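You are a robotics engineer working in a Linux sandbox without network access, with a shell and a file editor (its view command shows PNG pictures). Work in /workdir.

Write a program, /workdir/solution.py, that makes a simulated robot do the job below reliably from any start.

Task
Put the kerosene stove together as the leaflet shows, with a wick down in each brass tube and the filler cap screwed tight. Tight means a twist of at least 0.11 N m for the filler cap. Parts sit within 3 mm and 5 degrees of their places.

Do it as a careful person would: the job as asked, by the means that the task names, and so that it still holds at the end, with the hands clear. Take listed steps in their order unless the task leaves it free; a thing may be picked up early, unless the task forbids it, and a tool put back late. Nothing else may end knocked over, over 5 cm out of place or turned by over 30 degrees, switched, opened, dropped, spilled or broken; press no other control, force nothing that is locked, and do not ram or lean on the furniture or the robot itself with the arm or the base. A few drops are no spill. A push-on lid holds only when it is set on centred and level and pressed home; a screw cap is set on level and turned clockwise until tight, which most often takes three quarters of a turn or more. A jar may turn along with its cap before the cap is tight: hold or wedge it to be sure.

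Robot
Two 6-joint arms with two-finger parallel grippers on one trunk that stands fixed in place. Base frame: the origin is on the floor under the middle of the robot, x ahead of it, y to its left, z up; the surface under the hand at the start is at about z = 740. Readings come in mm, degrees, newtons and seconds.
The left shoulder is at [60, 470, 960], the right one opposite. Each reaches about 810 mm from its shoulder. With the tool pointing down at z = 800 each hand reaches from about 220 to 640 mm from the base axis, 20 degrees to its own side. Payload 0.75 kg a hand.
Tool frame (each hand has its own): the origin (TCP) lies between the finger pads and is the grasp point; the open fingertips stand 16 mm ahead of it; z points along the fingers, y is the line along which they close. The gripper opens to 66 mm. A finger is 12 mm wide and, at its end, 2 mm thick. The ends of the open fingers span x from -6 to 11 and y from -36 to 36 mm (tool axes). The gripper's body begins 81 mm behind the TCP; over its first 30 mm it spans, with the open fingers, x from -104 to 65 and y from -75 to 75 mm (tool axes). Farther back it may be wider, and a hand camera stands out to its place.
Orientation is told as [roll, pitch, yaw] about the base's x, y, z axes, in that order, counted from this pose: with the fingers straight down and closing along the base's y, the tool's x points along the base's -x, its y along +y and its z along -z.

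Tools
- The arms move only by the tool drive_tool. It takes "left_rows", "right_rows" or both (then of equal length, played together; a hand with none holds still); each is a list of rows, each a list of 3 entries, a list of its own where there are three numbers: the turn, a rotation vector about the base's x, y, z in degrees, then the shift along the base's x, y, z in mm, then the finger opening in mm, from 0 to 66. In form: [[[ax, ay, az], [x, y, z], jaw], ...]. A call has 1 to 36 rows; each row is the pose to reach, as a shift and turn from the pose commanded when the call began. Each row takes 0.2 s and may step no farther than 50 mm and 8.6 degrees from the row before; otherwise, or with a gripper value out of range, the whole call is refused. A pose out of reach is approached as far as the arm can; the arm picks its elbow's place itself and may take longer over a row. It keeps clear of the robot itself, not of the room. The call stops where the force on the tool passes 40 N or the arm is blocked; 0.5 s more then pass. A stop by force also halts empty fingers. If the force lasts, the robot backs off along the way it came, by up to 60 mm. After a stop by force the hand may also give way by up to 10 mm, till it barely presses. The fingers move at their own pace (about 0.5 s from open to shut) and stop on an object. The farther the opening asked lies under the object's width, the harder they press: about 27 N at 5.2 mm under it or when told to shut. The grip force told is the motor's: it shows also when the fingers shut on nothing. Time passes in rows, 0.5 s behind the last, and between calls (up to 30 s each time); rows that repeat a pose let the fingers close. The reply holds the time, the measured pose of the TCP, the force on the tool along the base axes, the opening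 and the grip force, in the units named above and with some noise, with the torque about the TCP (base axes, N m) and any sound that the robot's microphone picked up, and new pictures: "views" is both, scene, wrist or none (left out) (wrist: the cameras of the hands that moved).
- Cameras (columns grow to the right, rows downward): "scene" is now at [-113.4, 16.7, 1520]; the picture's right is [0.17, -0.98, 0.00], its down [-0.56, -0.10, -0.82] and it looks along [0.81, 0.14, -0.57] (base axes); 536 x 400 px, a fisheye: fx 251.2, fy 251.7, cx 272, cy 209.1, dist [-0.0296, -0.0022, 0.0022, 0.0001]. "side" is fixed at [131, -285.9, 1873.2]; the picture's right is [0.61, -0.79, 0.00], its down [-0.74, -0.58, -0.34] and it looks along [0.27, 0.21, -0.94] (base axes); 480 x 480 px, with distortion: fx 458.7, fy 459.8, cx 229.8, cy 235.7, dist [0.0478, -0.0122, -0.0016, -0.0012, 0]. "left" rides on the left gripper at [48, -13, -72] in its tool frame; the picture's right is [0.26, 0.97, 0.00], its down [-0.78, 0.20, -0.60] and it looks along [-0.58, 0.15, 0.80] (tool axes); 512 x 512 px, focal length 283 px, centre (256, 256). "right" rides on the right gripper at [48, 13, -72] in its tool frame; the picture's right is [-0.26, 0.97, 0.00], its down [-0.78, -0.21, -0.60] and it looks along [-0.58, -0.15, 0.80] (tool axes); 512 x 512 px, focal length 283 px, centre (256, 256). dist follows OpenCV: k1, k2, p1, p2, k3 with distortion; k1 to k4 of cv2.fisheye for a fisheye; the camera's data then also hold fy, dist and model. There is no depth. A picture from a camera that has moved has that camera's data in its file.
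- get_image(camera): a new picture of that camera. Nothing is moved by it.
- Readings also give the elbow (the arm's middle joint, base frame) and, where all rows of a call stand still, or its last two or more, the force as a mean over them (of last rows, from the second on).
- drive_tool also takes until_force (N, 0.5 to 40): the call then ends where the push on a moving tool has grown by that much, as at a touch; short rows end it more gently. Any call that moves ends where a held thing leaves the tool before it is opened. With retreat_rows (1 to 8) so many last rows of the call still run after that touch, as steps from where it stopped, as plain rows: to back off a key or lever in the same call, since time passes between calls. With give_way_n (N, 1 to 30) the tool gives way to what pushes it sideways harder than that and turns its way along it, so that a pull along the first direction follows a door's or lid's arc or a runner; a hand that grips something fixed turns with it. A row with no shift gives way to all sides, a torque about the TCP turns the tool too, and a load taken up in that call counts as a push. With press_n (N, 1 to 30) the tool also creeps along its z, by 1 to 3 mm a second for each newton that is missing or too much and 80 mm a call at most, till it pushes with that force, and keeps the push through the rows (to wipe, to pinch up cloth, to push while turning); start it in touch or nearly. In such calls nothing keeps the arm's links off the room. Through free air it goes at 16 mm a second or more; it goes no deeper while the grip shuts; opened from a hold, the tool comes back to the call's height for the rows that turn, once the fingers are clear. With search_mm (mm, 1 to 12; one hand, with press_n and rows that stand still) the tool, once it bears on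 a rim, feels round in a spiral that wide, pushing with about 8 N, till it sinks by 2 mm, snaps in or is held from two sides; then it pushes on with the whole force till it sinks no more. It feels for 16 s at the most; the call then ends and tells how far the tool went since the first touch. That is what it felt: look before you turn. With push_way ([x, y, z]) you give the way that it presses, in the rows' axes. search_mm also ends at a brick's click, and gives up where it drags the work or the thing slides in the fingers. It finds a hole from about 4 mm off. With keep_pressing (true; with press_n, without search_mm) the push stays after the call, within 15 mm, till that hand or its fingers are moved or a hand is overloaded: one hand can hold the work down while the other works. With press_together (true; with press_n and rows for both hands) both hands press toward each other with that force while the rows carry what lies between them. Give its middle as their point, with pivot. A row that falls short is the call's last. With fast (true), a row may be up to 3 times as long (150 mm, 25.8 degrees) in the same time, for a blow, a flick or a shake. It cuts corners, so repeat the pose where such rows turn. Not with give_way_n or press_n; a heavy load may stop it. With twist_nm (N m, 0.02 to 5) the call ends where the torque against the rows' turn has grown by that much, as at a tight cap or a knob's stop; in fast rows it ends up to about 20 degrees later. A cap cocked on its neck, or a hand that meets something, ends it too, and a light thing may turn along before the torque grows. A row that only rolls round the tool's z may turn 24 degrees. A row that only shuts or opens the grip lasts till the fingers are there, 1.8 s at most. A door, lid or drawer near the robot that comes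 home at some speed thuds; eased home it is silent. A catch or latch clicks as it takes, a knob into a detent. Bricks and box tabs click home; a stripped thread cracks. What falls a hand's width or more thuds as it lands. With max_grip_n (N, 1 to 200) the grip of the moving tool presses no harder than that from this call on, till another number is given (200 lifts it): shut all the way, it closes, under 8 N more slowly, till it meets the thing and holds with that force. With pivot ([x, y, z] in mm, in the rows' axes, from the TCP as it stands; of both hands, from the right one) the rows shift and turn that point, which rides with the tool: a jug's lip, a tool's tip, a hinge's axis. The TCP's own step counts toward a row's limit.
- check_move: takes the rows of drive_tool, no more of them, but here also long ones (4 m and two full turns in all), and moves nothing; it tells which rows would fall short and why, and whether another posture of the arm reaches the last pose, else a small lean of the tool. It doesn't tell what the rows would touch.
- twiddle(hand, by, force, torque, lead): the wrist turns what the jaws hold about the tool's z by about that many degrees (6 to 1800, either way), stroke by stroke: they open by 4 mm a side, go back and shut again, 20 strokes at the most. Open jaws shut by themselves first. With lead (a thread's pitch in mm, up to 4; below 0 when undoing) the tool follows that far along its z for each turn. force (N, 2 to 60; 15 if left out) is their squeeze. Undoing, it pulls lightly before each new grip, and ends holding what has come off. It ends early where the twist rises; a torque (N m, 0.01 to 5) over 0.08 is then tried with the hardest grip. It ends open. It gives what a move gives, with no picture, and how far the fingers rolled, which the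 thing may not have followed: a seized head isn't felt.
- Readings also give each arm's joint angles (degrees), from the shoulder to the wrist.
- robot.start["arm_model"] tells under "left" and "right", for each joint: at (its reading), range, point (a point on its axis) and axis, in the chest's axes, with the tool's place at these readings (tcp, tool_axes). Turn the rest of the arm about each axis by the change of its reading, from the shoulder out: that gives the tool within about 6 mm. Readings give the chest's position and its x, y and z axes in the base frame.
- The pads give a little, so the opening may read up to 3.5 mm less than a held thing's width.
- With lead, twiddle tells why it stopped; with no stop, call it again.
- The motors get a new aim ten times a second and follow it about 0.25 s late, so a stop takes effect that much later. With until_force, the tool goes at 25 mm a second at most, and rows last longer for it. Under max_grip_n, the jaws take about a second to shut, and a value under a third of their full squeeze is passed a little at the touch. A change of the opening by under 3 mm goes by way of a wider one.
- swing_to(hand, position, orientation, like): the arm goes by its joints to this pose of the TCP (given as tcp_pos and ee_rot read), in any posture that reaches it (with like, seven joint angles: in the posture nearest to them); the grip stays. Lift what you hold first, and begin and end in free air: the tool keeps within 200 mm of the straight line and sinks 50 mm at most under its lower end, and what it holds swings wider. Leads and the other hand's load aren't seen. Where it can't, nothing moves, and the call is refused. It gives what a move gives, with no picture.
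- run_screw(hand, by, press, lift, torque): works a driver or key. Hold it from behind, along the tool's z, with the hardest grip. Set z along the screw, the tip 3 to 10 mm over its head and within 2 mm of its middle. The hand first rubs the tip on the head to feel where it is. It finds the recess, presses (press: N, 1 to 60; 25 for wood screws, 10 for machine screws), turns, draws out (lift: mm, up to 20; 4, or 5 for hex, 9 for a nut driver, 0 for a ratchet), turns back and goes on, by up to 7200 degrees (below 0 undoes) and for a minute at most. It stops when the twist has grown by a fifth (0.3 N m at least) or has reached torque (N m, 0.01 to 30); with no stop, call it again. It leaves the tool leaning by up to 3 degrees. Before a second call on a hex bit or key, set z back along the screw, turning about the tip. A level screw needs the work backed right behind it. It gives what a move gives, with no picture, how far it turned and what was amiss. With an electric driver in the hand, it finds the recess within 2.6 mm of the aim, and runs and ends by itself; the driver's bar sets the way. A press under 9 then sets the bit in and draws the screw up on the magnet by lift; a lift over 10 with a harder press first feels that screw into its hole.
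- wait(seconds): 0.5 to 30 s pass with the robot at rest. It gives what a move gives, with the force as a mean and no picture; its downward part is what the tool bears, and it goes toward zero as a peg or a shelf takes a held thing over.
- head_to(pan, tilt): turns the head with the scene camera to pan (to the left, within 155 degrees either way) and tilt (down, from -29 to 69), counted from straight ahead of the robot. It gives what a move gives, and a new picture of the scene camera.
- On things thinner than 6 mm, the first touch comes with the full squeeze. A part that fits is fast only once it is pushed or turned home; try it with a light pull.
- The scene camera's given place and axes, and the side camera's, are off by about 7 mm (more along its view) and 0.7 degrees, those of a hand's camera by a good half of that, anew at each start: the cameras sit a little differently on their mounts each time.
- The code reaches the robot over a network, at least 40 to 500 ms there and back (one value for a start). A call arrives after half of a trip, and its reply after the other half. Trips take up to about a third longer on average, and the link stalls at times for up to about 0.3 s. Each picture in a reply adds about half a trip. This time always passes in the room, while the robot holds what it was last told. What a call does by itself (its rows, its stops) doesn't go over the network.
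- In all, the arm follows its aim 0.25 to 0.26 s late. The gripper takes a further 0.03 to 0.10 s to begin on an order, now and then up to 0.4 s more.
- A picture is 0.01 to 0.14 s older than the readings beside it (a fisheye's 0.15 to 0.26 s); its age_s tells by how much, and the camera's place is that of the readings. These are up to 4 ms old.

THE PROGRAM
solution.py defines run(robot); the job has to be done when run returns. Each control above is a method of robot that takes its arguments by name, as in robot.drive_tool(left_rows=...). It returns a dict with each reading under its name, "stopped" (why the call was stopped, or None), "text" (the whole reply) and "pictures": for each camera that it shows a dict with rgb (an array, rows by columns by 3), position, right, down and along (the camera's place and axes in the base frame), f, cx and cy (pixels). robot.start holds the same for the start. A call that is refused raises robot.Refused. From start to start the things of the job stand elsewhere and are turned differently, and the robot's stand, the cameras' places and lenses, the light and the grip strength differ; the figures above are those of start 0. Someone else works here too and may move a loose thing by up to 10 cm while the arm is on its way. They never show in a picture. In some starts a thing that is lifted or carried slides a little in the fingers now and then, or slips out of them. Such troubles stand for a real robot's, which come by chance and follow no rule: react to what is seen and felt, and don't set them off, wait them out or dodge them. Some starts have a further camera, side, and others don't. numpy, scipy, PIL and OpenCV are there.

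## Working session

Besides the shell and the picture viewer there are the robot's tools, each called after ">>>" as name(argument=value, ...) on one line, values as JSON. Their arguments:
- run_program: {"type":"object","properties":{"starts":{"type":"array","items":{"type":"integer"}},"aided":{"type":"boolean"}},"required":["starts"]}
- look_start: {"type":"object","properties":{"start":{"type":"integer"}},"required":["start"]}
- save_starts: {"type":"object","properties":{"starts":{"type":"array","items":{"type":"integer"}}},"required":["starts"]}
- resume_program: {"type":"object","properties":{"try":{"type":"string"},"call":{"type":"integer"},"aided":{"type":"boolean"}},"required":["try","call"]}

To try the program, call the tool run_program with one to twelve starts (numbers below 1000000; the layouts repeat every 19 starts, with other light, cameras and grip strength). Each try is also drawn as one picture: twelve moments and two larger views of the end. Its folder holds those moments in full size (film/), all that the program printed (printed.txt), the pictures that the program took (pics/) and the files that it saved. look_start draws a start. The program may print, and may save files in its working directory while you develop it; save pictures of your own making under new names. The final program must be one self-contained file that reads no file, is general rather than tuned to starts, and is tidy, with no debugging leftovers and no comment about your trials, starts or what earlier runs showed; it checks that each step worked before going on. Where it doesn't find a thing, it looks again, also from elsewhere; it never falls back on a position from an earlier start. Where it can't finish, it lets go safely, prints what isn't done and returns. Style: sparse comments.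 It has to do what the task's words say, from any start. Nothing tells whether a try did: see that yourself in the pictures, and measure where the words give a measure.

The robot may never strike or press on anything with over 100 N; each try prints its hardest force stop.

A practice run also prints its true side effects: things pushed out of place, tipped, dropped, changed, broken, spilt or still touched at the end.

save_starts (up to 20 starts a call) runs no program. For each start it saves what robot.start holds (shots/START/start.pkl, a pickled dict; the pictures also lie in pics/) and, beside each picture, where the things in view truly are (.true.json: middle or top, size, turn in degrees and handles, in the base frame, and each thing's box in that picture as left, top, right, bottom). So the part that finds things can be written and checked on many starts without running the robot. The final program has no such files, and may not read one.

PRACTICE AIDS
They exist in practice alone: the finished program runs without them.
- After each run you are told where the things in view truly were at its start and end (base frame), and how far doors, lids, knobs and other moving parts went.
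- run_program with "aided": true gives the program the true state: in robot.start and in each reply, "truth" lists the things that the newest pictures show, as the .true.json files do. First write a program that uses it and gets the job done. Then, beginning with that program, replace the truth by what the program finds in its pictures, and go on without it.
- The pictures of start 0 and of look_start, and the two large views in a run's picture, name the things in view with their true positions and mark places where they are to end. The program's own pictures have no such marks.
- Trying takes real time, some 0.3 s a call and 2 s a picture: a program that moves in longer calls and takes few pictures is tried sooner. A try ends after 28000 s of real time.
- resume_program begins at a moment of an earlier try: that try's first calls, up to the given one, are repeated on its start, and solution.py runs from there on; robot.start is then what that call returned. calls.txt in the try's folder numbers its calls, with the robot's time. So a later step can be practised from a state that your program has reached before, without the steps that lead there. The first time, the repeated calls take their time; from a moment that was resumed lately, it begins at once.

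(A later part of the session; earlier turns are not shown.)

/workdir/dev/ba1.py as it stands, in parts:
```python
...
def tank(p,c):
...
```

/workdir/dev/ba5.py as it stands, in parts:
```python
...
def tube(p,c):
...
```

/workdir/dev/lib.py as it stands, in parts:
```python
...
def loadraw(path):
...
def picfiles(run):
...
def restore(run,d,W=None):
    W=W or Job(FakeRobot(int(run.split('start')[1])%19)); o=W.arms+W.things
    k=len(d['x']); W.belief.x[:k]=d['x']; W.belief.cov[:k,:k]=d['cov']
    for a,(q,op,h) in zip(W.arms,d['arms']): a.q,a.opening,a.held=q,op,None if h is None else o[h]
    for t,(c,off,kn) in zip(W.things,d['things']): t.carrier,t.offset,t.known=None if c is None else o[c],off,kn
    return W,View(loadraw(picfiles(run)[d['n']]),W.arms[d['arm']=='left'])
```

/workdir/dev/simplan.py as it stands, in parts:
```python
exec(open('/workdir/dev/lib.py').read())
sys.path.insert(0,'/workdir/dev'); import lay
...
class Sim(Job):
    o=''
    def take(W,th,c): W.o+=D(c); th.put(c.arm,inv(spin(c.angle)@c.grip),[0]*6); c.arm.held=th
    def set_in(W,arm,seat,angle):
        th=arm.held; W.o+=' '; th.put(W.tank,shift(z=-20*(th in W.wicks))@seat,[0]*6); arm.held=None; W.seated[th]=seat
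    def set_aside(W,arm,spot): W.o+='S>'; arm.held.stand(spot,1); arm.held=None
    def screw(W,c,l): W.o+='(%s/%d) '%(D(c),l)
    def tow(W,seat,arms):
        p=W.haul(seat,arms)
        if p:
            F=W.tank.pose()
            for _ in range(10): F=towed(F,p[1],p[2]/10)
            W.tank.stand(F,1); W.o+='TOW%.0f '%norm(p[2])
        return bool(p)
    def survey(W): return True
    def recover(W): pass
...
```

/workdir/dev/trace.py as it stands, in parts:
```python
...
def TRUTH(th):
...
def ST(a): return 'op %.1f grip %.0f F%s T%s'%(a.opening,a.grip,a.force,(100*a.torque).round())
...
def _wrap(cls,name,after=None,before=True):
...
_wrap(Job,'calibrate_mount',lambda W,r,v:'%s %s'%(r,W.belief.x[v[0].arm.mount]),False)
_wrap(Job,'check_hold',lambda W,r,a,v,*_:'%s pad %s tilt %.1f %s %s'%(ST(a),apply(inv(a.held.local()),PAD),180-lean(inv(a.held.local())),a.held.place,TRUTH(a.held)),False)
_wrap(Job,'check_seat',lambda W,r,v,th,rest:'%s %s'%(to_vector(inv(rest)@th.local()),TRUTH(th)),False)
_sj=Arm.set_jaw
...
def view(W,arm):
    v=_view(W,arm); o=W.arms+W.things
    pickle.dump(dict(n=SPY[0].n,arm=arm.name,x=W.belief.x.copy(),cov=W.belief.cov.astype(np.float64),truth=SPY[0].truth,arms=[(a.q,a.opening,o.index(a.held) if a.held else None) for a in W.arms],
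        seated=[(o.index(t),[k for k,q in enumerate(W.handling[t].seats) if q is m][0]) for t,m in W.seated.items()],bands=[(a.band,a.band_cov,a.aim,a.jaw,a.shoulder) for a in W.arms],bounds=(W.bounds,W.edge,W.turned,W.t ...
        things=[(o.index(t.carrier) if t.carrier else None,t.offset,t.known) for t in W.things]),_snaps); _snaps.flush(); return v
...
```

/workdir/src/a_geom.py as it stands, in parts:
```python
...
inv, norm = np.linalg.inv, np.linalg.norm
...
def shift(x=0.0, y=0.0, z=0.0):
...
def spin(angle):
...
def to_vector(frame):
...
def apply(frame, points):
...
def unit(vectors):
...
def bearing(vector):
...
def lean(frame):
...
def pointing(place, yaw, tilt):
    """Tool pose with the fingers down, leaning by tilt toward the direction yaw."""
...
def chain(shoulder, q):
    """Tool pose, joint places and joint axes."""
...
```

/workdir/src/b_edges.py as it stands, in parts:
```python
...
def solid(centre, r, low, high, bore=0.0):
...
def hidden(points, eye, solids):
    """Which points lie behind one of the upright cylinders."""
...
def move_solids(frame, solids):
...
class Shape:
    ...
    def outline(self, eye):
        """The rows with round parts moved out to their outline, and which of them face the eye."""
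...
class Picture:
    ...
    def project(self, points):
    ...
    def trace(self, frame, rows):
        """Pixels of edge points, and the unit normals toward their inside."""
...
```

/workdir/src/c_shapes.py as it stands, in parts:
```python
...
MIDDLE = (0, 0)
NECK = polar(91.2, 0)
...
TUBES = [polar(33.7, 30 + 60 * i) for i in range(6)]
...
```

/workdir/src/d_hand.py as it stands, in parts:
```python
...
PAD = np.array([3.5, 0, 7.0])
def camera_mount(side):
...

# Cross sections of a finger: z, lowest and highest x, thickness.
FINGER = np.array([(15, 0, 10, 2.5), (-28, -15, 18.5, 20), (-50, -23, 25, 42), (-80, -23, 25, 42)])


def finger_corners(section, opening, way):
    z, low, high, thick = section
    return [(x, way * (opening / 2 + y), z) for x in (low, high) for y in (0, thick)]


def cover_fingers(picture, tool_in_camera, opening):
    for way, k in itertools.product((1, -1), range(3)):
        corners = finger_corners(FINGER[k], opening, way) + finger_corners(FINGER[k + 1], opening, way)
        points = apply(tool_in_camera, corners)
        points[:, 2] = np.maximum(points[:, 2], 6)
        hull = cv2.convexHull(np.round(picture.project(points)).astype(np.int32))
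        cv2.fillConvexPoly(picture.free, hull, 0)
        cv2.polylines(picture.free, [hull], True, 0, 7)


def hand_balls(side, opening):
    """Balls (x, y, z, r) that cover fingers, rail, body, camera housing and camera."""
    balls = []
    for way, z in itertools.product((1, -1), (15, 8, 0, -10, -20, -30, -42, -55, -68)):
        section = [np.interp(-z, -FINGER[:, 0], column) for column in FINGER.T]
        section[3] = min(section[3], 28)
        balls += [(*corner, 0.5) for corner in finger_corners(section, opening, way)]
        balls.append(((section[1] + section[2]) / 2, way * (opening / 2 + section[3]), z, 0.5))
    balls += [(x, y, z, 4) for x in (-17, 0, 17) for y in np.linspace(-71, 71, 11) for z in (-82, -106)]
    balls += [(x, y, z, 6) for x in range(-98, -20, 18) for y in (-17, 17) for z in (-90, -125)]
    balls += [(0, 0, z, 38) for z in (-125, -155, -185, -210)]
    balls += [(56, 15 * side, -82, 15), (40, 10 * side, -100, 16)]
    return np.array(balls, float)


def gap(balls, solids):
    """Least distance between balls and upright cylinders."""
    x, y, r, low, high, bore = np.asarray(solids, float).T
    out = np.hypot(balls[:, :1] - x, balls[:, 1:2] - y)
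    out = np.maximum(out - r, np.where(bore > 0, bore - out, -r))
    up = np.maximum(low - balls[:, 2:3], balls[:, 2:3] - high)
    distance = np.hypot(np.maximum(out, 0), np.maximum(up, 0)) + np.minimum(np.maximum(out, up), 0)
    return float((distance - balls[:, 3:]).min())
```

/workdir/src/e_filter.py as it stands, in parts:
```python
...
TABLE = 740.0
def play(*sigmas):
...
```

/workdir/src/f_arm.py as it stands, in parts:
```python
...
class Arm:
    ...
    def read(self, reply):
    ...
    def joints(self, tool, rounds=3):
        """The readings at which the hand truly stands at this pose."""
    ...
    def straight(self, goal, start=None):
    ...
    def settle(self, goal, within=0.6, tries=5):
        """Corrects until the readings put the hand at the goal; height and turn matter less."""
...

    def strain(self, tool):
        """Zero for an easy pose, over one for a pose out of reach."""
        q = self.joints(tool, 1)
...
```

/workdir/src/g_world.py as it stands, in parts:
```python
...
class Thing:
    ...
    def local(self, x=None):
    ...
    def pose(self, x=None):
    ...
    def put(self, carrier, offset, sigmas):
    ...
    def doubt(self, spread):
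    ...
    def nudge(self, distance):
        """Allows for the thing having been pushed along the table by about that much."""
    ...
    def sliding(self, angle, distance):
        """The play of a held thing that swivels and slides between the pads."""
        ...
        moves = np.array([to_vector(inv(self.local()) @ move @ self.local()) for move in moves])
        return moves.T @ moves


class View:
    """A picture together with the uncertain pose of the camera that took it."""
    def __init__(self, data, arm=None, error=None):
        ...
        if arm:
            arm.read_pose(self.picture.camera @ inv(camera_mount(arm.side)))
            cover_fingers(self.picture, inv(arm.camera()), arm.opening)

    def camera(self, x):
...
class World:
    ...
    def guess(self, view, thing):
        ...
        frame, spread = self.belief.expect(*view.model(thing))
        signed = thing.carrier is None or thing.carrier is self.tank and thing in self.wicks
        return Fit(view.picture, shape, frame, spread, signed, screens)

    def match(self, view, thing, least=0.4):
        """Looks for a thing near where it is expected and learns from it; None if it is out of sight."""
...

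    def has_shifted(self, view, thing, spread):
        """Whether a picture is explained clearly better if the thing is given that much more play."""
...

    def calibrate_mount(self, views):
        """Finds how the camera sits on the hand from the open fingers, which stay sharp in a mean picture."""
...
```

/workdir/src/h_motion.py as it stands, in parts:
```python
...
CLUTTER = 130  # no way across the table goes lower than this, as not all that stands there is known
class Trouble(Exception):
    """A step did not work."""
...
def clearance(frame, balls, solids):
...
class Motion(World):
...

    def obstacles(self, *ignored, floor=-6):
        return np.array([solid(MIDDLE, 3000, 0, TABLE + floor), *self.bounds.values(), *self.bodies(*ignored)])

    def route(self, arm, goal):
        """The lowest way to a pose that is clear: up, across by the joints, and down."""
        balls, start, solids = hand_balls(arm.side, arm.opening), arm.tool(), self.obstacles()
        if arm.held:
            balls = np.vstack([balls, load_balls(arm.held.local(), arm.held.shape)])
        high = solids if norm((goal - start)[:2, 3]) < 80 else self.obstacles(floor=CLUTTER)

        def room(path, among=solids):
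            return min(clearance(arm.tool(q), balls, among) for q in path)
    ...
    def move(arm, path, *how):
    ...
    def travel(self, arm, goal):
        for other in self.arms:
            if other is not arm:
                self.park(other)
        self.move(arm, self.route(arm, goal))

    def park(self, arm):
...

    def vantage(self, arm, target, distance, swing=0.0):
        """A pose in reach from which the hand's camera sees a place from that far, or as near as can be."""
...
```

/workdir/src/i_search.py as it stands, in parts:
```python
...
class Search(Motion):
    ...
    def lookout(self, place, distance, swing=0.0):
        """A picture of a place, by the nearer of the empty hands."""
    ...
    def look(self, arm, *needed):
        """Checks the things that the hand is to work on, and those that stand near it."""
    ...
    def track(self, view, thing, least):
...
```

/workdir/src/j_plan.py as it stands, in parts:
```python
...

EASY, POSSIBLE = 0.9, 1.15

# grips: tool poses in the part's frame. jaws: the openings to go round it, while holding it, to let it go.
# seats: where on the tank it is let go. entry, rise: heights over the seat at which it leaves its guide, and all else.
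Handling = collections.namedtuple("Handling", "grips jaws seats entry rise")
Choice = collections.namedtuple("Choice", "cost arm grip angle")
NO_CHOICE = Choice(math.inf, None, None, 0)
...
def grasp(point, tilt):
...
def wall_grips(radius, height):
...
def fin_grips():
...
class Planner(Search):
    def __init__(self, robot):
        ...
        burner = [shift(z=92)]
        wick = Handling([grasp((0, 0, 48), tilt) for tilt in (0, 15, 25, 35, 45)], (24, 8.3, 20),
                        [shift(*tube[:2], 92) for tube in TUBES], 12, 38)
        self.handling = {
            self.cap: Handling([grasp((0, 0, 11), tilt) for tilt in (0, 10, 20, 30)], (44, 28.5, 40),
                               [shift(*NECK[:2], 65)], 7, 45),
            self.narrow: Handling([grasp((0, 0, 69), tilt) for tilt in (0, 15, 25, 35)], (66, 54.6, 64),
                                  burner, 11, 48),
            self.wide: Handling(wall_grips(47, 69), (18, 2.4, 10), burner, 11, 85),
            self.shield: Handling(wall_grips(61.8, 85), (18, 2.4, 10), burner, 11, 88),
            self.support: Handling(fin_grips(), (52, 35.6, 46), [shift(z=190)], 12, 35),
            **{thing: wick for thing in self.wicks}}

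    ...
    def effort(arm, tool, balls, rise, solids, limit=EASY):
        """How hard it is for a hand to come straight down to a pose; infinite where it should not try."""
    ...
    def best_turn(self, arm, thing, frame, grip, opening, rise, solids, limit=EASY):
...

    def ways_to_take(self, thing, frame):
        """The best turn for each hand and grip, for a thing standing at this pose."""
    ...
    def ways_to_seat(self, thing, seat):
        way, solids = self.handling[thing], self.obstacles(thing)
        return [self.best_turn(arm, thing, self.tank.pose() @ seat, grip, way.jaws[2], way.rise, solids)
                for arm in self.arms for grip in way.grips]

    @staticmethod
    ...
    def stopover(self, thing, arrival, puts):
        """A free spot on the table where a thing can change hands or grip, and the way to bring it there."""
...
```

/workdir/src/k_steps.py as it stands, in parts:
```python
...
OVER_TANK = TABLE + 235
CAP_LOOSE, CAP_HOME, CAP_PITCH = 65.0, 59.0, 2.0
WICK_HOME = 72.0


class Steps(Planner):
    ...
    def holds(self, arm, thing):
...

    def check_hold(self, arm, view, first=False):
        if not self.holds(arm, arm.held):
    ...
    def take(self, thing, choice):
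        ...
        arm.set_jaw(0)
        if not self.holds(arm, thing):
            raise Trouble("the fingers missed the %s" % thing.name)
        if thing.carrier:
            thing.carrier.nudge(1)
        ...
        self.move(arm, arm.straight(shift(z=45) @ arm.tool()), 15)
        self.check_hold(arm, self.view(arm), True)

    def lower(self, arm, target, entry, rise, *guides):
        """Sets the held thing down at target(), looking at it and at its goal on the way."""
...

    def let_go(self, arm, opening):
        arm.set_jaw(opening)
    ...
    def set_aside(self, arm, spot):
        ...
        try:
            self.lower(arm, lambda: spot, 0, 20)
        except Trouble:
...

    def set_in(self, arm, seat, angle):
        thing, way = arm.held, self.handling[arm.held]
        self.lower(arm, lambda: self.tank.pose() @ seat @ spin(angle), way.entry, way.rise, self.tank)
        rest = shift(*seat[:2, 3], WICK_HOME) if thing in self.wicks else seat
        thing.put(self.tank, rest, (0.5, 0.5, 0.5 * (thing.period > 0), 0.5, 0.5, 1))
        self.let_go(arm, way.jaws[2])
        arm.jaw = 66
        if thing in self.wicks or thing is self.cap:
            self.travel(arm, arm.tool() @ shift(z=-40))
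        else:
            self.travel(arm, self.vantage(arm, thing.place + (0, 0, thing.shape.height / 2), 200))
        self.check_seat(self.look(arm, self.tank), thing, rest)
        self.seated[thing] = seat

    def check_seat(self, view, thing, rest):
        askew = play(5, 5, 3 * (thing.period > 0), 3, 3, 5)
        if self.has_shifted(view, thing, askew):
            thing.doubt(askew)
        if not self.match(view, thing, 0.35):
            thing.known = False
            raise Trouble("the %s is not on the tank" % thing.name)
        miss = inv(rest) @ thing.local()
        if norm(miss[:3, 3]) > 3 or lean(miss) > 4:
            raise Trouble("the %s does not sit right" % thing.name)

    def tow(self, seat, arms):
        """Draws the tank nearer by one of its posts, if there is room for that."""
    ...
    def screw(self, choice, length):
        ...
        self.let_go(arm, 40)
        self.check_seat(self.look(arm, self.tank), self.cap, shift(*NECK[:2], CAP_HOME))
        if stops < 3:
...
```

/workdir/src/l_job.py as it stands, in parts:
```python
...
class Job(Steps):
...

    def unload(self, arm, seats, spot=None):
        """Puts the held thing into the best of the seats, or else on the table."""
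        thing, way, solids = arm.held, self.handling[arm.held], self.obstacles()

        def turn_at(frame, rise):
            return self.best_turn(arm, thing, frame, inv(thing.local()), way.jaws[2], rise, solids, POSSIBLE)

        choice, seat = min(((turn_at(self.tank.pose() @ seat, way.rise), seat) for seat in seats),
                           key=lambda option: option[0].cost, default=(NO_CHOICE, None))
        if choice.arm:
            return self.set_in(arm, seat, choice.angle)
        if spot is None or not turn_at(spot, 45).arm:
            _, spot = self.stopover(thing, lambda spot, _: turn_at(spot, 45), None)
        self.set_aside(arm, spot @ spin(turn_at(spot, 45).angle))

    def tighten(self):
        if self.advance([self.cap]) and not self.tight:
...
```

View /workdir/tmp/m.png

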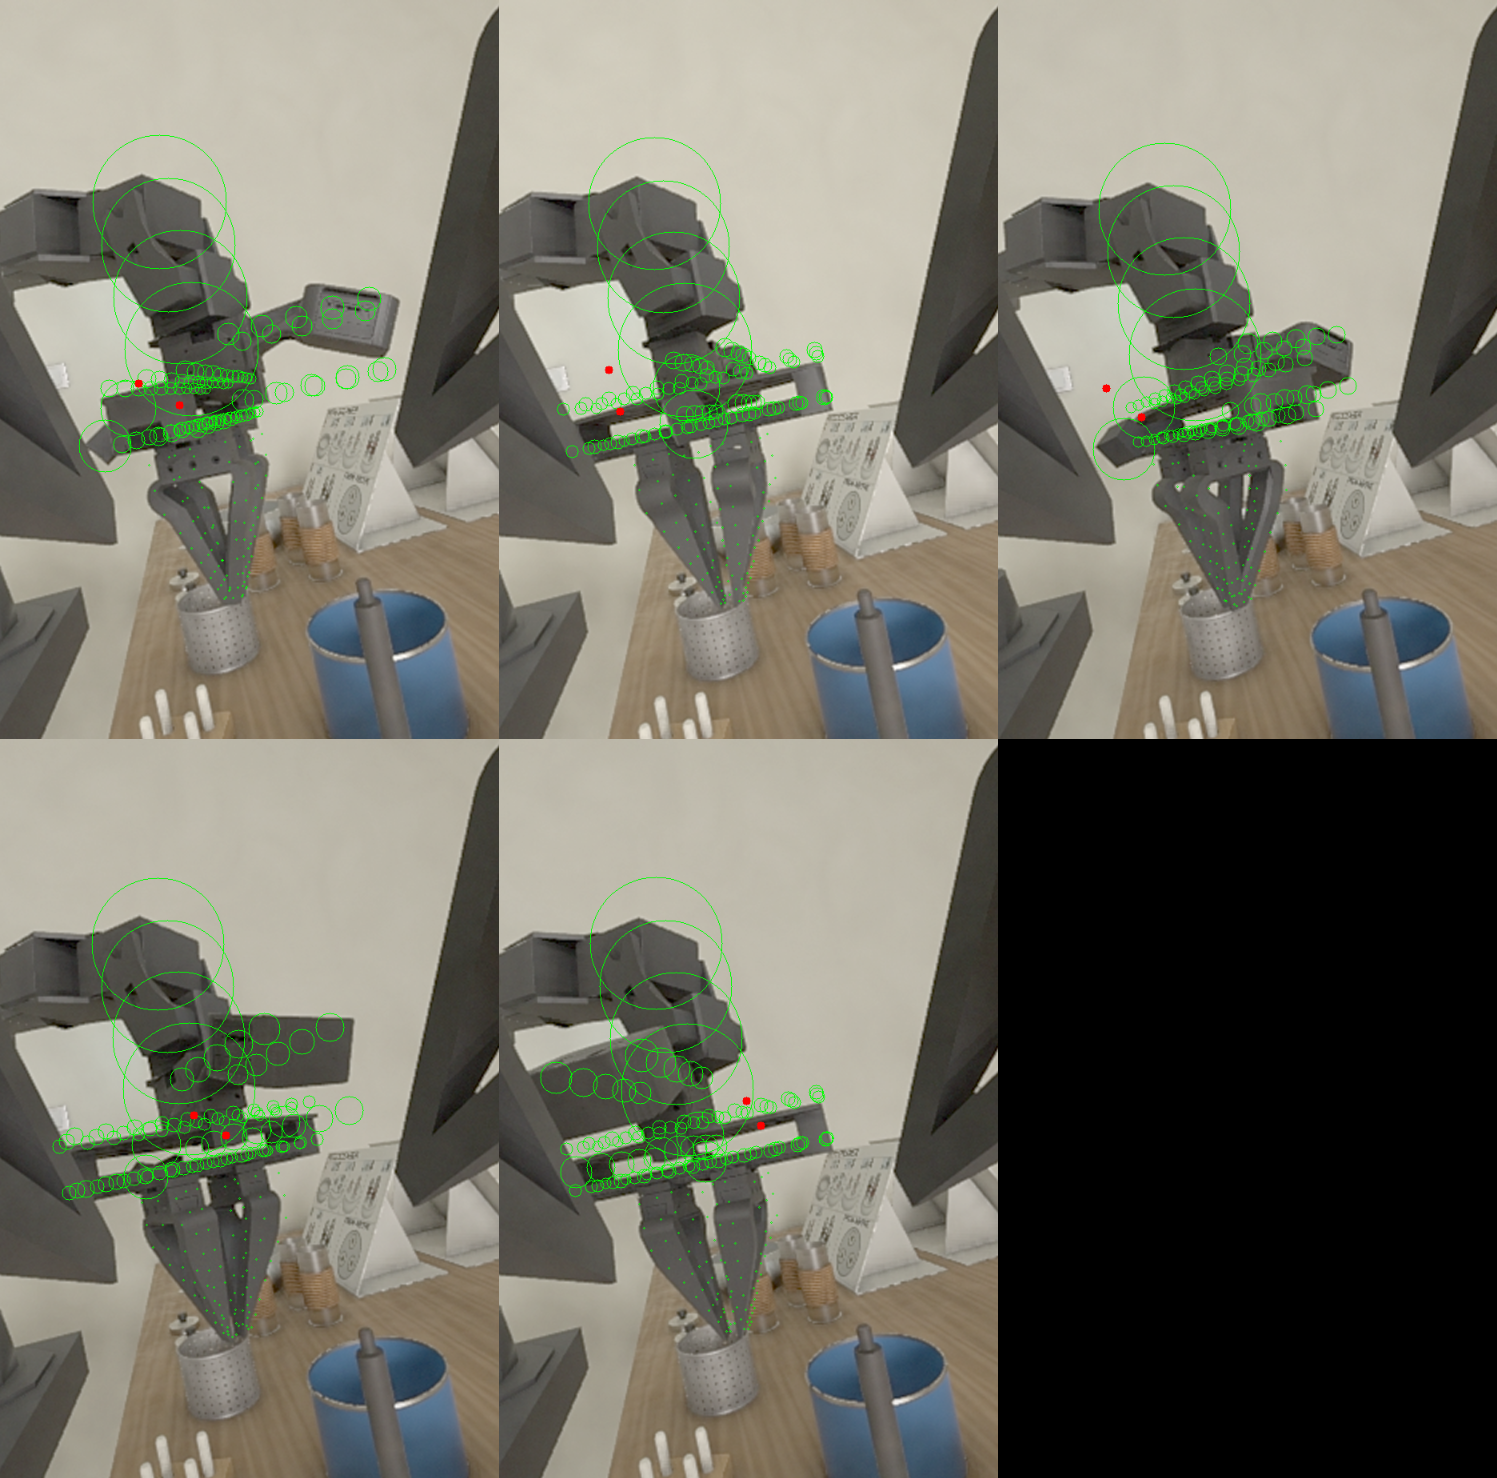

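```bash
cd /workdir && cp -r src tmp/src_019 && python3 - <<'E'
def sub(p,a,b,cnt=1):
    s=open(p).read(); assert s.count(a)>=1,(p,a); open(p,'w').write(s.replace(a,b))
def between(p,a,b,new):
    s=open(p).read(); i=s.index(a); j=s.index(b,i) if b else len(s); open(p,'w').write(s[:i]+new+s[j:])

between('src/d_hand.py','# Cross sections of a finger','def gap(','''# Cross sections of a finger: z, lowest and highest x, thickness.
FINGER = np.array([(15, 0, 10, 2.5), (-28, -15, 18.5, 20), (-50, -23, 25, 42), (-80, -23, 25, 42)])
# Rail, wrist, housing and camera: their spans in x, y and z.
HAND_BOXES = [((-28, 28), (-76, 76), (-110, -78)), ((-38, 38), (-38, 38), (-250, -110)),
              ((-112, -30), (-30, 30), (-145, -100)), ((28, 72), (-30, 30), (-115, -65))]


def finger_corners(section, opening, way):
    z, low, high, thick = section
    return [(x, way * (opening / 2 + y), z) for x in (low, high) for y in (0, thick)]


def cover_hand(picture, tool_in_camera, opening, boxes=()):
    pieces = [finger_corners(FINGER[k], opening, way) + finger_corners(FINGER[k + 1], opening, way)
              for way in (1, -1) for k in range(3)]
    for corners in pieces + [list(itertools.product(*box)) for box in boxes]:
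        points = apply(tool_in_camera, corners)
        points[:, 2] = np.maximum(points[:, 2], 6)
        hull = cv2.convexHull(np.round(picture.project(points)).astype(np.int32))
        cv2.fillConvexPoly(picture.free, hull, 0)
        cv2.polylines(picture.free, [hull], True, 0, 7)


def hand_balls(side, opening):
    """Balls (x, y, z, r) that cover fingers, rail, housing, wrist and camera."""
    balls = []
    for way, z in itertools.product((1, -1), (15, 8, 0, -10, -20, -30, -42, -55, -68)):
        section = [np.interp(-z, -FINGER[:, 0], column) for column in FINGER.T]
        section[3] = min(section[3], 28)
        balls += [(*corner, 0.5) for corner in finger_corners(section, opening, way)]
        balls.append(((section[1] + section[2]) / 2, way * (opening / 2 + section[3]), z, 0.5))
    balls += [(x, y, z, 8) for x in (-20, 0, 20) for y in np.linspace(-68, 68, 11) for z in (-86, -102)]
    balls += [(x, y, z, 10) for x in range(-102, -20, 18) for y in (-17, 17) for z in (-110, -135)]
    balls += [(0, 0, z, 38) for z in (-125, -155, -185, -210)]
    balls += [(56, 15 * side, -82, 15), (40, 10 * side, -100, 16)]
    return np.array(balls, float)


''')

sub('src/f_arm.py','''    def strain(self, tool):''','''    def columns(self, q):
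        """Upright cylinders that cover forearm, hand and load, and all the air above them."""
        tool, places = self.tool(q), chain(self.shoulder, q)[1]
        hand = apply(tool, [(0, 0, -15), (0, 42, -90), (0, -42, -90), (35, 0, -90), (-75, 0, -120), (0, 0, -140)])
        solids = [solid(place, 42, place[2] - 42, 0) for place in (*hand, *np.linspace(places[2], places[4], 6))]
        if self.held:
            solids += move_solids(tool @ self.held.local(), self.held.shape.body)
        return [solid((x, y), r, low, 2000) for x, y, r, low, _, _ in solids]

    def strain(self, tool):''')

sub('src/g_world.py','cover_fingers(self.picture','cover_hand(self.picture')
between('src/g_world.py','    def has_shifted(','    def calibrate_mount(','''    def other(self, arm):
        return self.arms[arm is self.arms[0]]

    def view(self, arm):
        view, other = View(self.robot.get_image(camera=arm.name)["pictures"][arm.name], arm), self.other(arm)
        frame = inv(view.camera(self.belief.x)) @ other.tool()
        if frame[2, 3] > 100:
            cover_hand(view.picture, frame, other.opening, HAND_BOXES)
        return view

''')
sub('src/g_world.py','signed = thing.carrier is None or thing.carrier is self.tank and thing in self.wicks','signed = thing.carrier is None or thing in self.wicks and thing.carrier is not view.arm')
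sub('src/g_world.py','''        return moves.T @ moves''','''        return moves.T @ moves + play(1, 1, self.period > 0, 0.5, 0.5, 0.5)''')

p='src/h_motion.py'
sub(p,'''    def obstacles(self, *ignored, floor=-6):
        return np.array([solid(MIDDLE, 3000, 0, TABLE + floor), *self.bounds.values(), *self.bodies(*ignored)])
''','''    def obstacles(self, *ignored, floor=-6, crowd=()):
        return np.array([solid(MIDDLE, 3000, 0, TABLE + floor), *self.bounds.values(), *self.bodies(*ignored), *crowd])
''')
sub(p,'''        balls, start, solids = hand_balls(arm.side, arm.opening), arm.tool(), self.obstacles()
''','''        crowd = self.other(arm).columns(self.other(arm).q)
        balls, start, solids = hand_balls(arm.side, arm.opening), arm.tool(), self.obstacles(crowd=crowd)
''')
sub(p,"self.obstacles(floor=CLUTTER)\n\n        def room","self.obstacles(floor=CLUTTER, crowd=crowd)\n\n        def room")
sub(p,'''        for other in self.arms:
            if other is not arm:
                self.park(other)
''','''        self.park(self.other(arm))
''')
between(p,'    def vantage(',None,'''    def vantage(self, arm, target, distance, swing=0.0, tilts=(0, 12, 24, 36), crowd=()):
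        """A pose in reach from which the hand's camera sees a place from that far, or as near as can be."""
        solids, balls = self.obstacles(floor=CLUTTER, crowd=crowd), hand_balls(arm.side, 66)
        for farther, tilt in itertools.product(range(0, 600, 25), tilts):
            tool = pointing((0, 0, 0), bearing(target - arm.shoulder) + swing, tilt)
            sight = tool @ camera_mount(arm.side)
            tool[:3, 3] = target - apply(sight, unit(np.array([0, -0.25, 1])) * (distance + farther))
            if arm.strain(tool) < 0.8 and clearance(tool, balls, solids) > 30:
                return tool
        raise Trouble("the %s arm cannot look there" % arm.name)

    def watch(self, holder, goal):
        """Brings the free hand to where it sees the held thing from the side as the holder goes down to a pose."""
        arm, thing, options = self.other(holder), holder.held, []
        frame, crowd = goal @ thing.local(), holder.columns(holder.q) + holder.columns(holder.joints(goal))
        focus, bodies = frame[:3, 3] + (0, 0, thing.shape.height / 2 + 15), self.bodies()
        for swing, tilt in itertools.product(range(-45, 46, 15), (35, 20)):
            with contextlib.suppress(Trouble):
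                tool = self.vantage(arm, focus, 210 + thing.shape.height / 2, swing, [tilt], crowd)
                eye = (tool @ arm.camera())[:3, 3]
                rows, shown = thing.shape.outline(apply(inv(frame), eye))
                shade = np.mean([hidden(apply(shift(z=up) @ frame, rows[shown, :3]), eye, bodies) for up in (0, 20)])
                abreast = abs(unit((focus - eye)[:2]) @ goal[:2, 1])
                options.append((norm(focus - eye) / 100 + 4 * shade - 3 * abreast - tilt / 60, tool))
        if not options:
            raise Trouble("the %s arm cannot look there" % arm.name)
        arm.jaw = 66
        self.move(arm, self.route(arm, min(options, key=lambda option: option[0])[1]))


''')

p='src/j_plan.py'
between(p,'# grips: tool poses','Choice = ','''# grips: tool poses in the part's frame. jaws: the openings to go round it, while holding it, and to let it go.
# fall, entry, rise: the heights over a seat at which it is let go, leaves its guide, and clears all else.
Handling = collections.namedtuple("Handling", "grips jaws seats fall entry rise")
''')
between(p,'        wick = Handling(','            **{thing','''        wick = Handling([grasp((0, 0, 48), tilt) for tilt in (0, 15, 25, 35, 45)], (24, 8.3, 20),
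                        [shift(*tube[:2], 72) for tube in TUBES], 18, 32, 58)
        self.handling = {
            self.cap: Handling([grasp((0, 0, 11), tilt) for tilt in (0, 10, 20, 30)], (44, 28.5, 40),
                               [shift(*NECK[:2], CAP_LOOSE)], -2, 7, 45),
            self.narrow: Handling([grasp((0, 0, 69), tilt) for tilt in (0, 15, 25, 35)], (66, 54.6, 64),
                                  burner, -1, 11, 48),
            self.wide: Handling(wall_grips(47, 69), (18, 2.4, 10), burner, -1, 11, 90),
            self.shield: Handling(wall_grips(61.8, 85), (18, 2.4, 10), burner, -1, 11, 115),
            self.support: Handling(fin_grips(), (52, 35.6, 46), [shift(z=190)], 2, 12, 35),
''')
sub(p,'''        return [self.best_turn(arm, thing, self.tank.pose() @ seat, grip, way.jaws[2], way.rise, solids)
                for arm in self.arms for grip in way.grips]
''','''        return [self.turn_at(arm, thing, self.tank.pose() @ seat, grip, solids)
                for arm in self.arms for grip in way.grips]
''')
sub(p,'''    def ways_to_take(''','''    def turn_at(self, arm, thing, seat, grip, solids, limit=EASY):
        way = self.handling[thing]
        return self.best_turn(arm, thing, shift(z=way.fall) @ seat, grip, way.jaws[2], way.rise - way.fall, solids, limit)

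    def ways_to_take(''')
sub(p,"EASY, POSSIBLE = 0.9, 1.15\n","EASY, POSSIBLE = 0.9, 1.15\nCAP_LOOSE, CAP_HOME, CAP_PITCH = 65.0, 59.0, 2.0\n")

p='src/k_steps.py'
sub(p,"CAP_LOOSE, CAP_HOME, CAP_PITCH = 65.0, 59.0, 2.0\nWICK_HOME = 72.0\n","")
between(p,'    def check_hold(','    def take(','''    def gauge(self, arm, *guides):
        """Finds how the held thing sits in the fingers, with the cameras of both hands."""
        thing = arm.held
        if not self.holds(arm, thing):
            raise Trouble("the %s has slipped" % thing.name)
        side, own = self.look(self.other(arm), *guides), self.look(arm, *guides)
        thing.doubt(thing.sliding(4, 2))
        if not self.match(side, thing):
            thing.doubt(thing.sliding(12, 5))
            if not self.match(side, thing):
                raise Trouble("the %s does not sit in the fingers as it should" % thing.name)
        self.match(own, thing)

''')
sub(p,"        self.check_hold(arm, self.view(arm), True)\n",'''        if not self.holds(arm, thing):
            raise Trouble("the %s has slipped" % thing.name)
''')
between(p,'    def lower(','    def let_go(','''    def lower(self, arm, target, way, *guides):
        """Sets the held thing down at target(), measuring it against its goal on the way."""
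        thing = arm.held

        def goal(height):
            return shift(z=height) @ target() @ inv(thing.local())

        self.travel(arm, goal(max(way.rise, (OVER_TANK - 15 - target()[2, 3]) * len(guides))))
        if guides:
            self.look(arm, *guides)
            self.move(arm, arm.straight(goal(way.rise)), 20)
        self.watch(arm, goal(way.fall))
        self.gauge(arm, *guides)
        if math.isinf(self.effort(arm, goal(way.fall), hand_balls(arm.side, way.jaws[2]), 20, self.obstacles(), 1.25)):
            raise Trouble("the %s has turned in the fingers" % thing.name)
        arm.settle(goal(way.rise), 2, 2)
        self.move(arm, arm.straight(goal(way.entry + 8)), 20)
        arm.settle(goal(way.entry + 8), 1, 3)
        self.gauge(arm, *guides)
        arm.settle(goal(way.entry + 7), 0.5)
        for height in (max(way.entry - 3, 3), way.fall):
            self.move(arm, arm.straight(goal(height)), 5, True)
        for guide in guides:
            guide.nudge(0.5)
        self.gauge(arm, *guides)
        miss = inv(target()) @ thing.pose()
        if miss[2, 3] > max(way.entry - 4.5, 4) or norm(miss[:2, 3]) > 3.5 or lean(miss) > 5:
            raise Trouble("the %s does not go down into its place" % thing.name)

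''')
sub(p,"self.lower(arm, lambda: spot, 0, 20)","self.lower(arm, lambda: spot, self.handling[thing]._replace(fall=-2, entry=0, rise=35))")
between(p,'    def set_in(','    def tow(','''    def set_in(self, arm, seat, angle):
        thing, way = arm.held, self.handling[arm.held]
        self.lower(arm, lambda: self.tank.pose() @ seat @ spin(angle), way, self.tank)
        thing.put(self.tank, seat, [0] * 6)
        self.let_go(arm, way.jaws[2])
        self.check_seat(thing, seat, self.other(arm))

    def check_seat(self, thing, seat, arm):
        """Makes sure that a thing sits in its seat, with more pictures from elsewhere if the first leaves a doubt."""
        self.seated.pop(thing, None)
        place, shown = apply(self.tank.pose() @ seat, (0, 0, thing.shape.height / 2)), False
        for swing in (None, 0, 40, -40):
            thing.put(self.tank, seat, [0] * 6)
            view = self.view(arm) if swing is None else self.lookout(place, 200, swing)
            self.track(view, self.tank, 0.3)
            thing.doubt(play(4, 4, 3 * (thing.period > 0), 2, 2, 4))
            shown = self.match(view, thing)
            miss = inv(seat) @ thing.local()
            if shown and abs(miss[2, 3] + 1) < 4 and norm(miss[:2, 3]) < 3.5 and lean(miss) < 4:
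                thing.put(self.tank, seat, [0] * 6)
                self.seated[thing] = seat
                return
        thing.known = bool(shown)
        raise Trouble("the %s does not sit in its place" % thing.name)

''')
sub(p,"self.check_seat(self.look(arm, self.tank), self.cap, shift(*NECK[:2], CAP_HOME))","self.check_seat(self.cap, shift(*NECK[:2], CAP_HOME), arm)")

p='src/l_job.py'
between(p,'    def unload(','    def tighten(','''    def unload(self, arm, seats, spot=None):
        """Puts the held thing into the best of the seats, or else on the table."""
        thing, grip, solids = arm.held, inv(arm.held.local()), self.obstacles()

        def on_table(frame, _=None):
            return self.best_turn(arm, thing, frame, grip, self.handling[thing].jaws[2], 45, solids, POSSIBLE)

        choice, seat = min(((self.turn_at(arm, thing, self.tank.pose() @ seat, grip, solids, POSSIBLE), seat)
                            for seat in seats), key=lambda option: option[0].cost, default=(NO_CHOICE, None))
        if choice.arm:
            return self.set_in(arm, seat, choice.angle)
        if spot is None or not on_table(spot).arm:
            _, spot = self.stopover(thing, on_table, None)
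        self.set_aside(arm, spot @ spin(on_table(spot).angle))

''')

p='dev/trace.py'
s=open(p).read(); s=s[:s.index('def has_shifted')]
s=s.replace("_wrap(Job,'check_hold',lambda W,r,a,v,*_:'%s pad %s tilt %.1f %s %s'%(ST(a),apply(inv(a.held.local()),PAD),180-lean(inv(a.held.local())),a.held.place,TRUTH(a.held)),False)",
"_wrap(Job,'gauge',lambda W,r,a,*_:'op %.1f F%s pad %s tilt %.1f lean %.1f %s %s'%(a.opening,a.force,apply(inv(a.held.local()),PAD),180-lean(inv(a.held.local())),lean(a.held.pose()),a.held.place,TRUTH(a.held)),False)\n_wrap(Job,'watch',lambda W,r,a,g:'%s t%.0f y%.0f'%(W.other(a).tool()[:3,3]-g[:3,3],180-lean(W.other(a).tool()),bearing(-W.other(a).tool()[:3,0])-bearing(-g[:3,0])),False)")
s=s.replace("lambda W,r,v,th,rest:'%s %s'%(to_vector(inv(rest)@th.local()),TRUTH(th))","lambda W,r,th,*_:TRUTH(th)")
s=s.replace("for t,m in W.seated.items()]","for t,m in W.seated.items() if t is not W.cap]")
open(p,'w').write(s)
sub('dev/simplan.py',"shift(z=-20*(th in W.wicks))@seat","seat")
sub('dev/simplan.py',"        th=arm.held; W.o+=' ';","""        th=arm.held; way=W.handling[th]; g=lambda h:shift(z=h)@W.tank.pose()@seat@spin(angle)@inv(th.local()); o=W.other(arm)
        o.q=o.joints(pointing((330,-o.side*520,1080),0,10)); arm.q=arm.joints(g(way.rise)); W.watch(arm,g(way.fall)); T=o.tool(); e=(T@o.camera())[:3,3]-(g(way.fall)@th.local())[:3,3]
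        W.o+='[%.0f %.1f t%.0f] '%(norm(e),abs(unit(e[:2])@g(0)[:2,1]),180-lean(T)); W.park(o); W.park(arm);""")
sub('dev/simplan.py',"    def survey(W)","    def move(W,arm,path,*h): arm.q=path[-1]\n    def survey(W)")
sub('dev/lib.py',"    return W,View(loadraw(picfiles(run)[d['n']]),W.arms[d['arm']=='left'])","""    W.robot.get_image=lambda camera:dict(pictures={camera:loadraw(picfiles(run)[d['n']])})
    return W,W.view(W.arms[d['arm']=='left'])""")
E
(timeout 500 python3 dev/simplan.py 0 > tmp/s0.txt 2>&1 &  timeout 500 python3 dev/simplan.py 1 > tmp/s1.txt 2>&1; wait); cat tmp/s0.txt tmp/s1.txt
```

```text
 0  (490,-139) | | r10[280 1.0 t35] (r20/60) | r35[262 1.0 t35] r35[262 0.9 t35] r25[287 1.0 t35] r25[287 1.0 t35] r35[287 1.0 t35] r15[312 1.0 t35] | r15[302 0.9 t35] | l0S>r0[280 0.8 t35] | l0S>r0[392 0.7 t35] | r0[311 0.9 t35]  120 
 2  (498,-13) | | l20[280 1.0 t35] (l30/60) | l35[262 0.9 t35] l45[262 1.0 t35] l35[262 0.9 t35] l35[287 1.0 t35] l35[262 1.0 t35] l25[287 1.0 t35] | r35[278 0.9 t35] | l35[280 1.0 t35] | l35[318 0.9 t35] | r25[311 0.9 t35]  56 
 4  (524,-48) | | r0S>l30[305 0.9 t35] TOW70 (l20/50) | l35[287 1.0 t35] l35[287 1.0 t35] l25[287 1.0 t35] l25[287 1.0 t35] l15[287 1.0 t35] l25[287 1.0 t35] | r25[278 1.0 t35] | l35[355 1.0 t35] | l35[318 0.9 t35] | r25[336 1.0 t35]  81 
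 6  (516,-168) | | l0S>r0[280 0.9 t35] (r20/60) | r35[337 0.9 t35] r15[287 0.9 t35] r25[312 1.0 t35] r15[312 1.0 t35] r25[287 1.0 t35] r25[287 1.0 t35] | r15[302 1.0 t35] | l0S>r0[379 0.6 t35] | l0S>r0[392 0.5 t35] | r0[361 0.9 t35]  125 
 8  (481,-24) | | r0[280 1.0 t35] (r30/60) | r35[262 0.9 t35] l25[287 0.9 t35] l45[262 0.9 t35] l25[287 1.0 t35] l45[262 0.9 t35] l35[262 0.9 t35] | r25[302 1.0 t35] | l35[355 1.0 t35] | l35[343 1.0 t35] | r25[336 1.0 t35]  52 
 1  (487,-101) | | l30[305 1.0 t35] (l30/40) | l45[262 1.0 t35] r35[262 0.9 t35] r35[287 1.0 t35] l45[262 1.0 t35] r25[287 1.0 t35] r25[287 1.0 t35] | r15[302 1.0 t35] | l0S>r0[305 0.7 t35] | l0S>r15[368 0.9 t35] | r0[286 0.7 t35]  110 
 3  (545,-99) | | l0S>r0[280 0.9 t35] (r20/60) | r35[262 1.0 t35] r35[262 0.9 t35] r25[312 1.0 t35] r25[287 1.0 t35] r15[312 1.0 t35] r15[287 1.0 t35] | r25[278 1.0 t35] | l0S>r25[355 1.0 t35] | l0S>r25[294 1.0 t35] | r25[336 1.0 t35]  125 
 5  (463,-77) | | r20[280 1.0 t35] (r30/60) | r35[262 0.9 t35] r35[262 0.9 t35] r35[287 1.0 t35] l45[287 1.0 t35] l45[262 0.9 t35] l35[262 0.9 t35] | r15[302 1.0 t35] | l0S>r0[280 0.8 t35] | l0S>r15[368 1.0 t35] | r0[286 0.5 t35]  110 
 7  (542,-93) | | r0[305 1.0 t35] (r20/60) | TOW100 l45[287 1.0 t35] l45[262 1.0 t35] l45[262 1.0 t35] l35[287 1.0 t35] l35[262 0.9 t35] l0S>r35[287 1.0 t35] | r25[302 1.0 t35] | l15S>r25[330 0.9 t35] | l25S>r35[368 1.0 t35] | r25[311 0.9 t35]  115 
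```

```bash
cd /workdir; ls; ls runs | tail -20; wc -l src/*.py; cat dev/mk.py; cat dev/trace.py
```

```text
__pycache__
dev
pics
runs
shots
solution.py
src
start0
tmp
016_start5
016_start8
017_start5
018_start0
018_start14
018_start17
018_start8
019_start12
019_start15
019_start18
019_start20
019_start21
019_start23
019_start24
019_start26
019_start29
019_start3
019_start6
019_start9
020_start11
  135 src/a_geom.py
  266 src/b_edges.py
   76 src/c_shapes.py
   70 src/d_hand.py
   52 src/e_filter.py
  151 src/f_arm.py
  137 src/g_world.py
  113 src/h_motion.py
  128 src/i_search.py
  165 src/j_plan.py
  181 src/k_steps.py
  117 src/l_job.py
 1591 total
# python3 dev/mk.py [extra files...]: solution.py = src/* + extras (dev wrappers)
import sys,glob
s=''.join(open(f).read() for f in sorted(glob.glob('/workdir/src/[a-z]_*.py')))
for f in sys.argv[1:]: s+='\n\n'+open(f).read()
open('/workdir/solution.py','w').write(s.rstrip()+'\n')
import time, traceback
np.set_printoptions(precision=1,suppress=True,linewidth=170)
NAMES={'stove tank':'tank','wick block':'block','filler cap':'cap','narrow pierced sleeve':'narrow','wide pierced sleeve':'wide','heat shield':'shield','pan support':'support'}
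class Spy:
    def __init__(s,r): s.r=r; s.start=r.start; s.Refused=r.Refused; s.n=0; s.truth=r.start.get('truth'); s.last=r.start; s.seen={}
    def __getattr__(s,k):
        def f(**a):
            s.n+=1; o=getattr(s.r,k)(**a); s.last=o
            if o.get('truth') and o.get('pictures'):
                s.truth=o['truth']
                for t in s.truth:
                    if t['name']=='stove wick':
                        if t['tilt']>20 and norm(np.subtract(t['centre'],s.seen.get('w',0)))>3: s.seen['w']=t['centre']; LOG('  TRUTH wick',t['centre'],t['yaw'],t['tilt'])
                    elif t['name'] in NAMES:
                        c=np.array(t['centre']); old=s.seen.get(t['name'],(c,t['yaw'])); s.seen[t['name']]=(c,t['yaw'])
                        held=any(a.held is getattr(JOB[0],NAMES[t['name']]) for a in JOB[0].arms)
                        if norm(c-old[0])>12 and not held: LOG('  TRUTH moved',t['name'],old[0],c,old[1],t['yaw'],t['tilt'])
            if k!='get_image':
                if o.get('stopped'): LOG('  stopped:',o['stopped'][:150])
                for l in o['text'].split('\n'):
                    if any(w in l.lower() for w in('sound','reach','short','click','thud','crack','heard')): LOG('  text:',l[:200])
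            return o
        return f
_log=open('log.txt','w'); SPY=[None]; JOB=[None]
def LOG(*a): print('[%d]'%SPY[0].n,*a,file=_log,flush=True)
def TRUTH(th):
    c=[t for t in SPY[0].truth or [] if t['name']=='stove wick' and th.name=='wick' or getattr(JOB[0],NAMES.get(t['name'],'x'),0) is th]
    if not c: return ''
    t=min(c,key=lambda t:norm(np.subtract(t['centre'],th.place)[:2])); return 'true %s y%s t%s z%s'%(t['centre'],t['yaw'],t['tilt'],t['foot_top_z'])
_match=World.accept
def match(self,v,thing,f,*a,**k):
    r=_match(self,v,thing,f,*a,**k)
    LOG('  see %s %s %.2f/%.0f n%d'%(thing.name,'ok' if r else 'NO',f.score,f.surprise(),f.count),to_vector(inv(f.prior)@f.frame))
    if getattr(v,'im',None) is None: v.n=SPY[0].n; v.im=(255*(np.clip(np.exp(v.picture.log)-10,0,255)[:,:,::-1]/255)**.75).astype(np.uint8); v.im=cv2.resize(v.im,None,fx=1.5,fy=1.5,interpolation=cv2.INTER_CUBIC)
    rows=f.visible()
    if len(rows):
        for u in f.picture.trace(f.frame,rows)[0]: cv2.circle(v.im,tuple(int(x) for x in((u+.5)*1.5-.5)*16),12,(0,255,0) if r else(0,0,255),-1,cv2.LINE_AA,4)
    cv2.putText(v.im,str(v.n),(5,20),0,.7,(0,255,255),2); cv2.imwrite('v%04d.jpg'%v.n,v.im,[1,80])
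    return r
World.accept=match
def ST(a): return 'op %.1f grip %.0f F%s T%s'%(a.opening,a.grip,a.force,(100*a.torque).round())
def _d(x):
    if isinstance(x,(Thing,Arm)): return x.name
    if isinstance(x,Choice): return '<%.2f %s t%.0f a%d>'%(x.cost,x.arm.name,180-lean(x.grip),x.angle) if x.arm else '<none>'
    if isinstance(x,np.ndarray): return str(x[:3,3] if x.shape==(4,4) else x) if x.size<17 else '..'
    if isinstance(x,(list,tuple)): return '['+' '.join(_d(y) for y in x)+']' if len(x)<4 else '[..]'
    return '%.1f'%x if isinstance(x,float) else str(x) if isinstance(x,(int,bool,str,type(None))) else '.'
def _wrap(cls,name,after=None,before=True):
    g=getattr(cls,name)
    def f(self,*a,**k):
        if before: LOG(name.upper(),*[_d(x) for x in a])
        try: r=g(self,*a,**k)
        except Trouble as e:
            if not hasattr(e,'told'): e.told=1; LOG('TROUBLE in',name,e)
            raise
        if after: LOG('  =',name,after(self,r,*a))
        return r
    setattr(cls,name,f)
for _n in('take','set_in','set_aside','tow','screw','recover','find','calibrate','survey'): _wrap(Job,_n)
_wrap(Job,'recognize',lambda W,r,v,th,f:'%s %s y%.0f %s'%(r,th.place,bearing(th.pose()[:3,0]),TRUTH(th)),False)
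_wrap(Job,'calibrate_mount',lambda W,r,v:'%s %s'%(r,W.belief.x[v[0].arm.mount]),False)
_wrap(Job,'gauge',lambda W,r,a,*_:'op %.1f F%s pad %s tilt %.1f lean %.1f %s %s'%(a.opening,a.force,apply(inv(a.held.local()),PAD),180-lean(inv(a.held.local())),lean(a.held.pose()),a.held.place,TRUTH(a.held)),False)
_wrap(Job,'watch',lambda W,r,a,g:'%s t%.0f y%.0f'%(W.other(a).tool()[:3,3]-g[:3,3],180-lean(W.other(a).tool()),bearing(-W.other(a).tool()[:3,0])-bearing(-g[:3,0])),False)
_wrap(Job,'check_seat',lambda W,r,th,*_:TRUTH(th),False)
_sj=Arm.set_jaw
def set_jaw(a,o,**k): _sj(a,o,**k); LOG('  jaw',o,ST(a))
Arm.set_jaw=set_jaw
def run(robot):
    robot=SPY[0]=Spy(robot); W=JOB[0]=Job(robot); t=time.process_time()
    try: W.work()
    except Exception: LOG(traceback.format_exc()); print(traceback.format_exc()[-600:])
    LOG('END cpu %.0f turned %.0f'%(time.process_time()-t,W.turned),robot.last.get('clock'))
import pickle
_snaps=open('snaps.pkl','wb'); _view=World.view
def view(W,arm):
    v=_view(W,arm); o=W.arms+W.things
    pickle.dump(dict(n=SPY[0].n,arm=arm.name,x=W.belief.x.copy(),cov=W.belief.cov.astype(np.float64),truth=SPY[0].truth,arms=[(a.q,a.opening,o.index(a.held) if a.held else None) for a in W.arms],
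        seated=[(o.index(t),[k for k,q in enumerate(W.handling[t].seats) if q is m][0]) for t,m in W.seated.items() if t is not W.cap],bands=[(a.band,a.band_cov,a.aim,a.jaw,a.shoulder) for a in W.arms],bounds=(W.bounds,W.edge,W.turned,W.tight),
        things=[(o.index(t.carrier) if t.carrier else None,t.offset,t.known) for t in W.things]),_snaps); _snaps.flush(); return v
World.view=view
```

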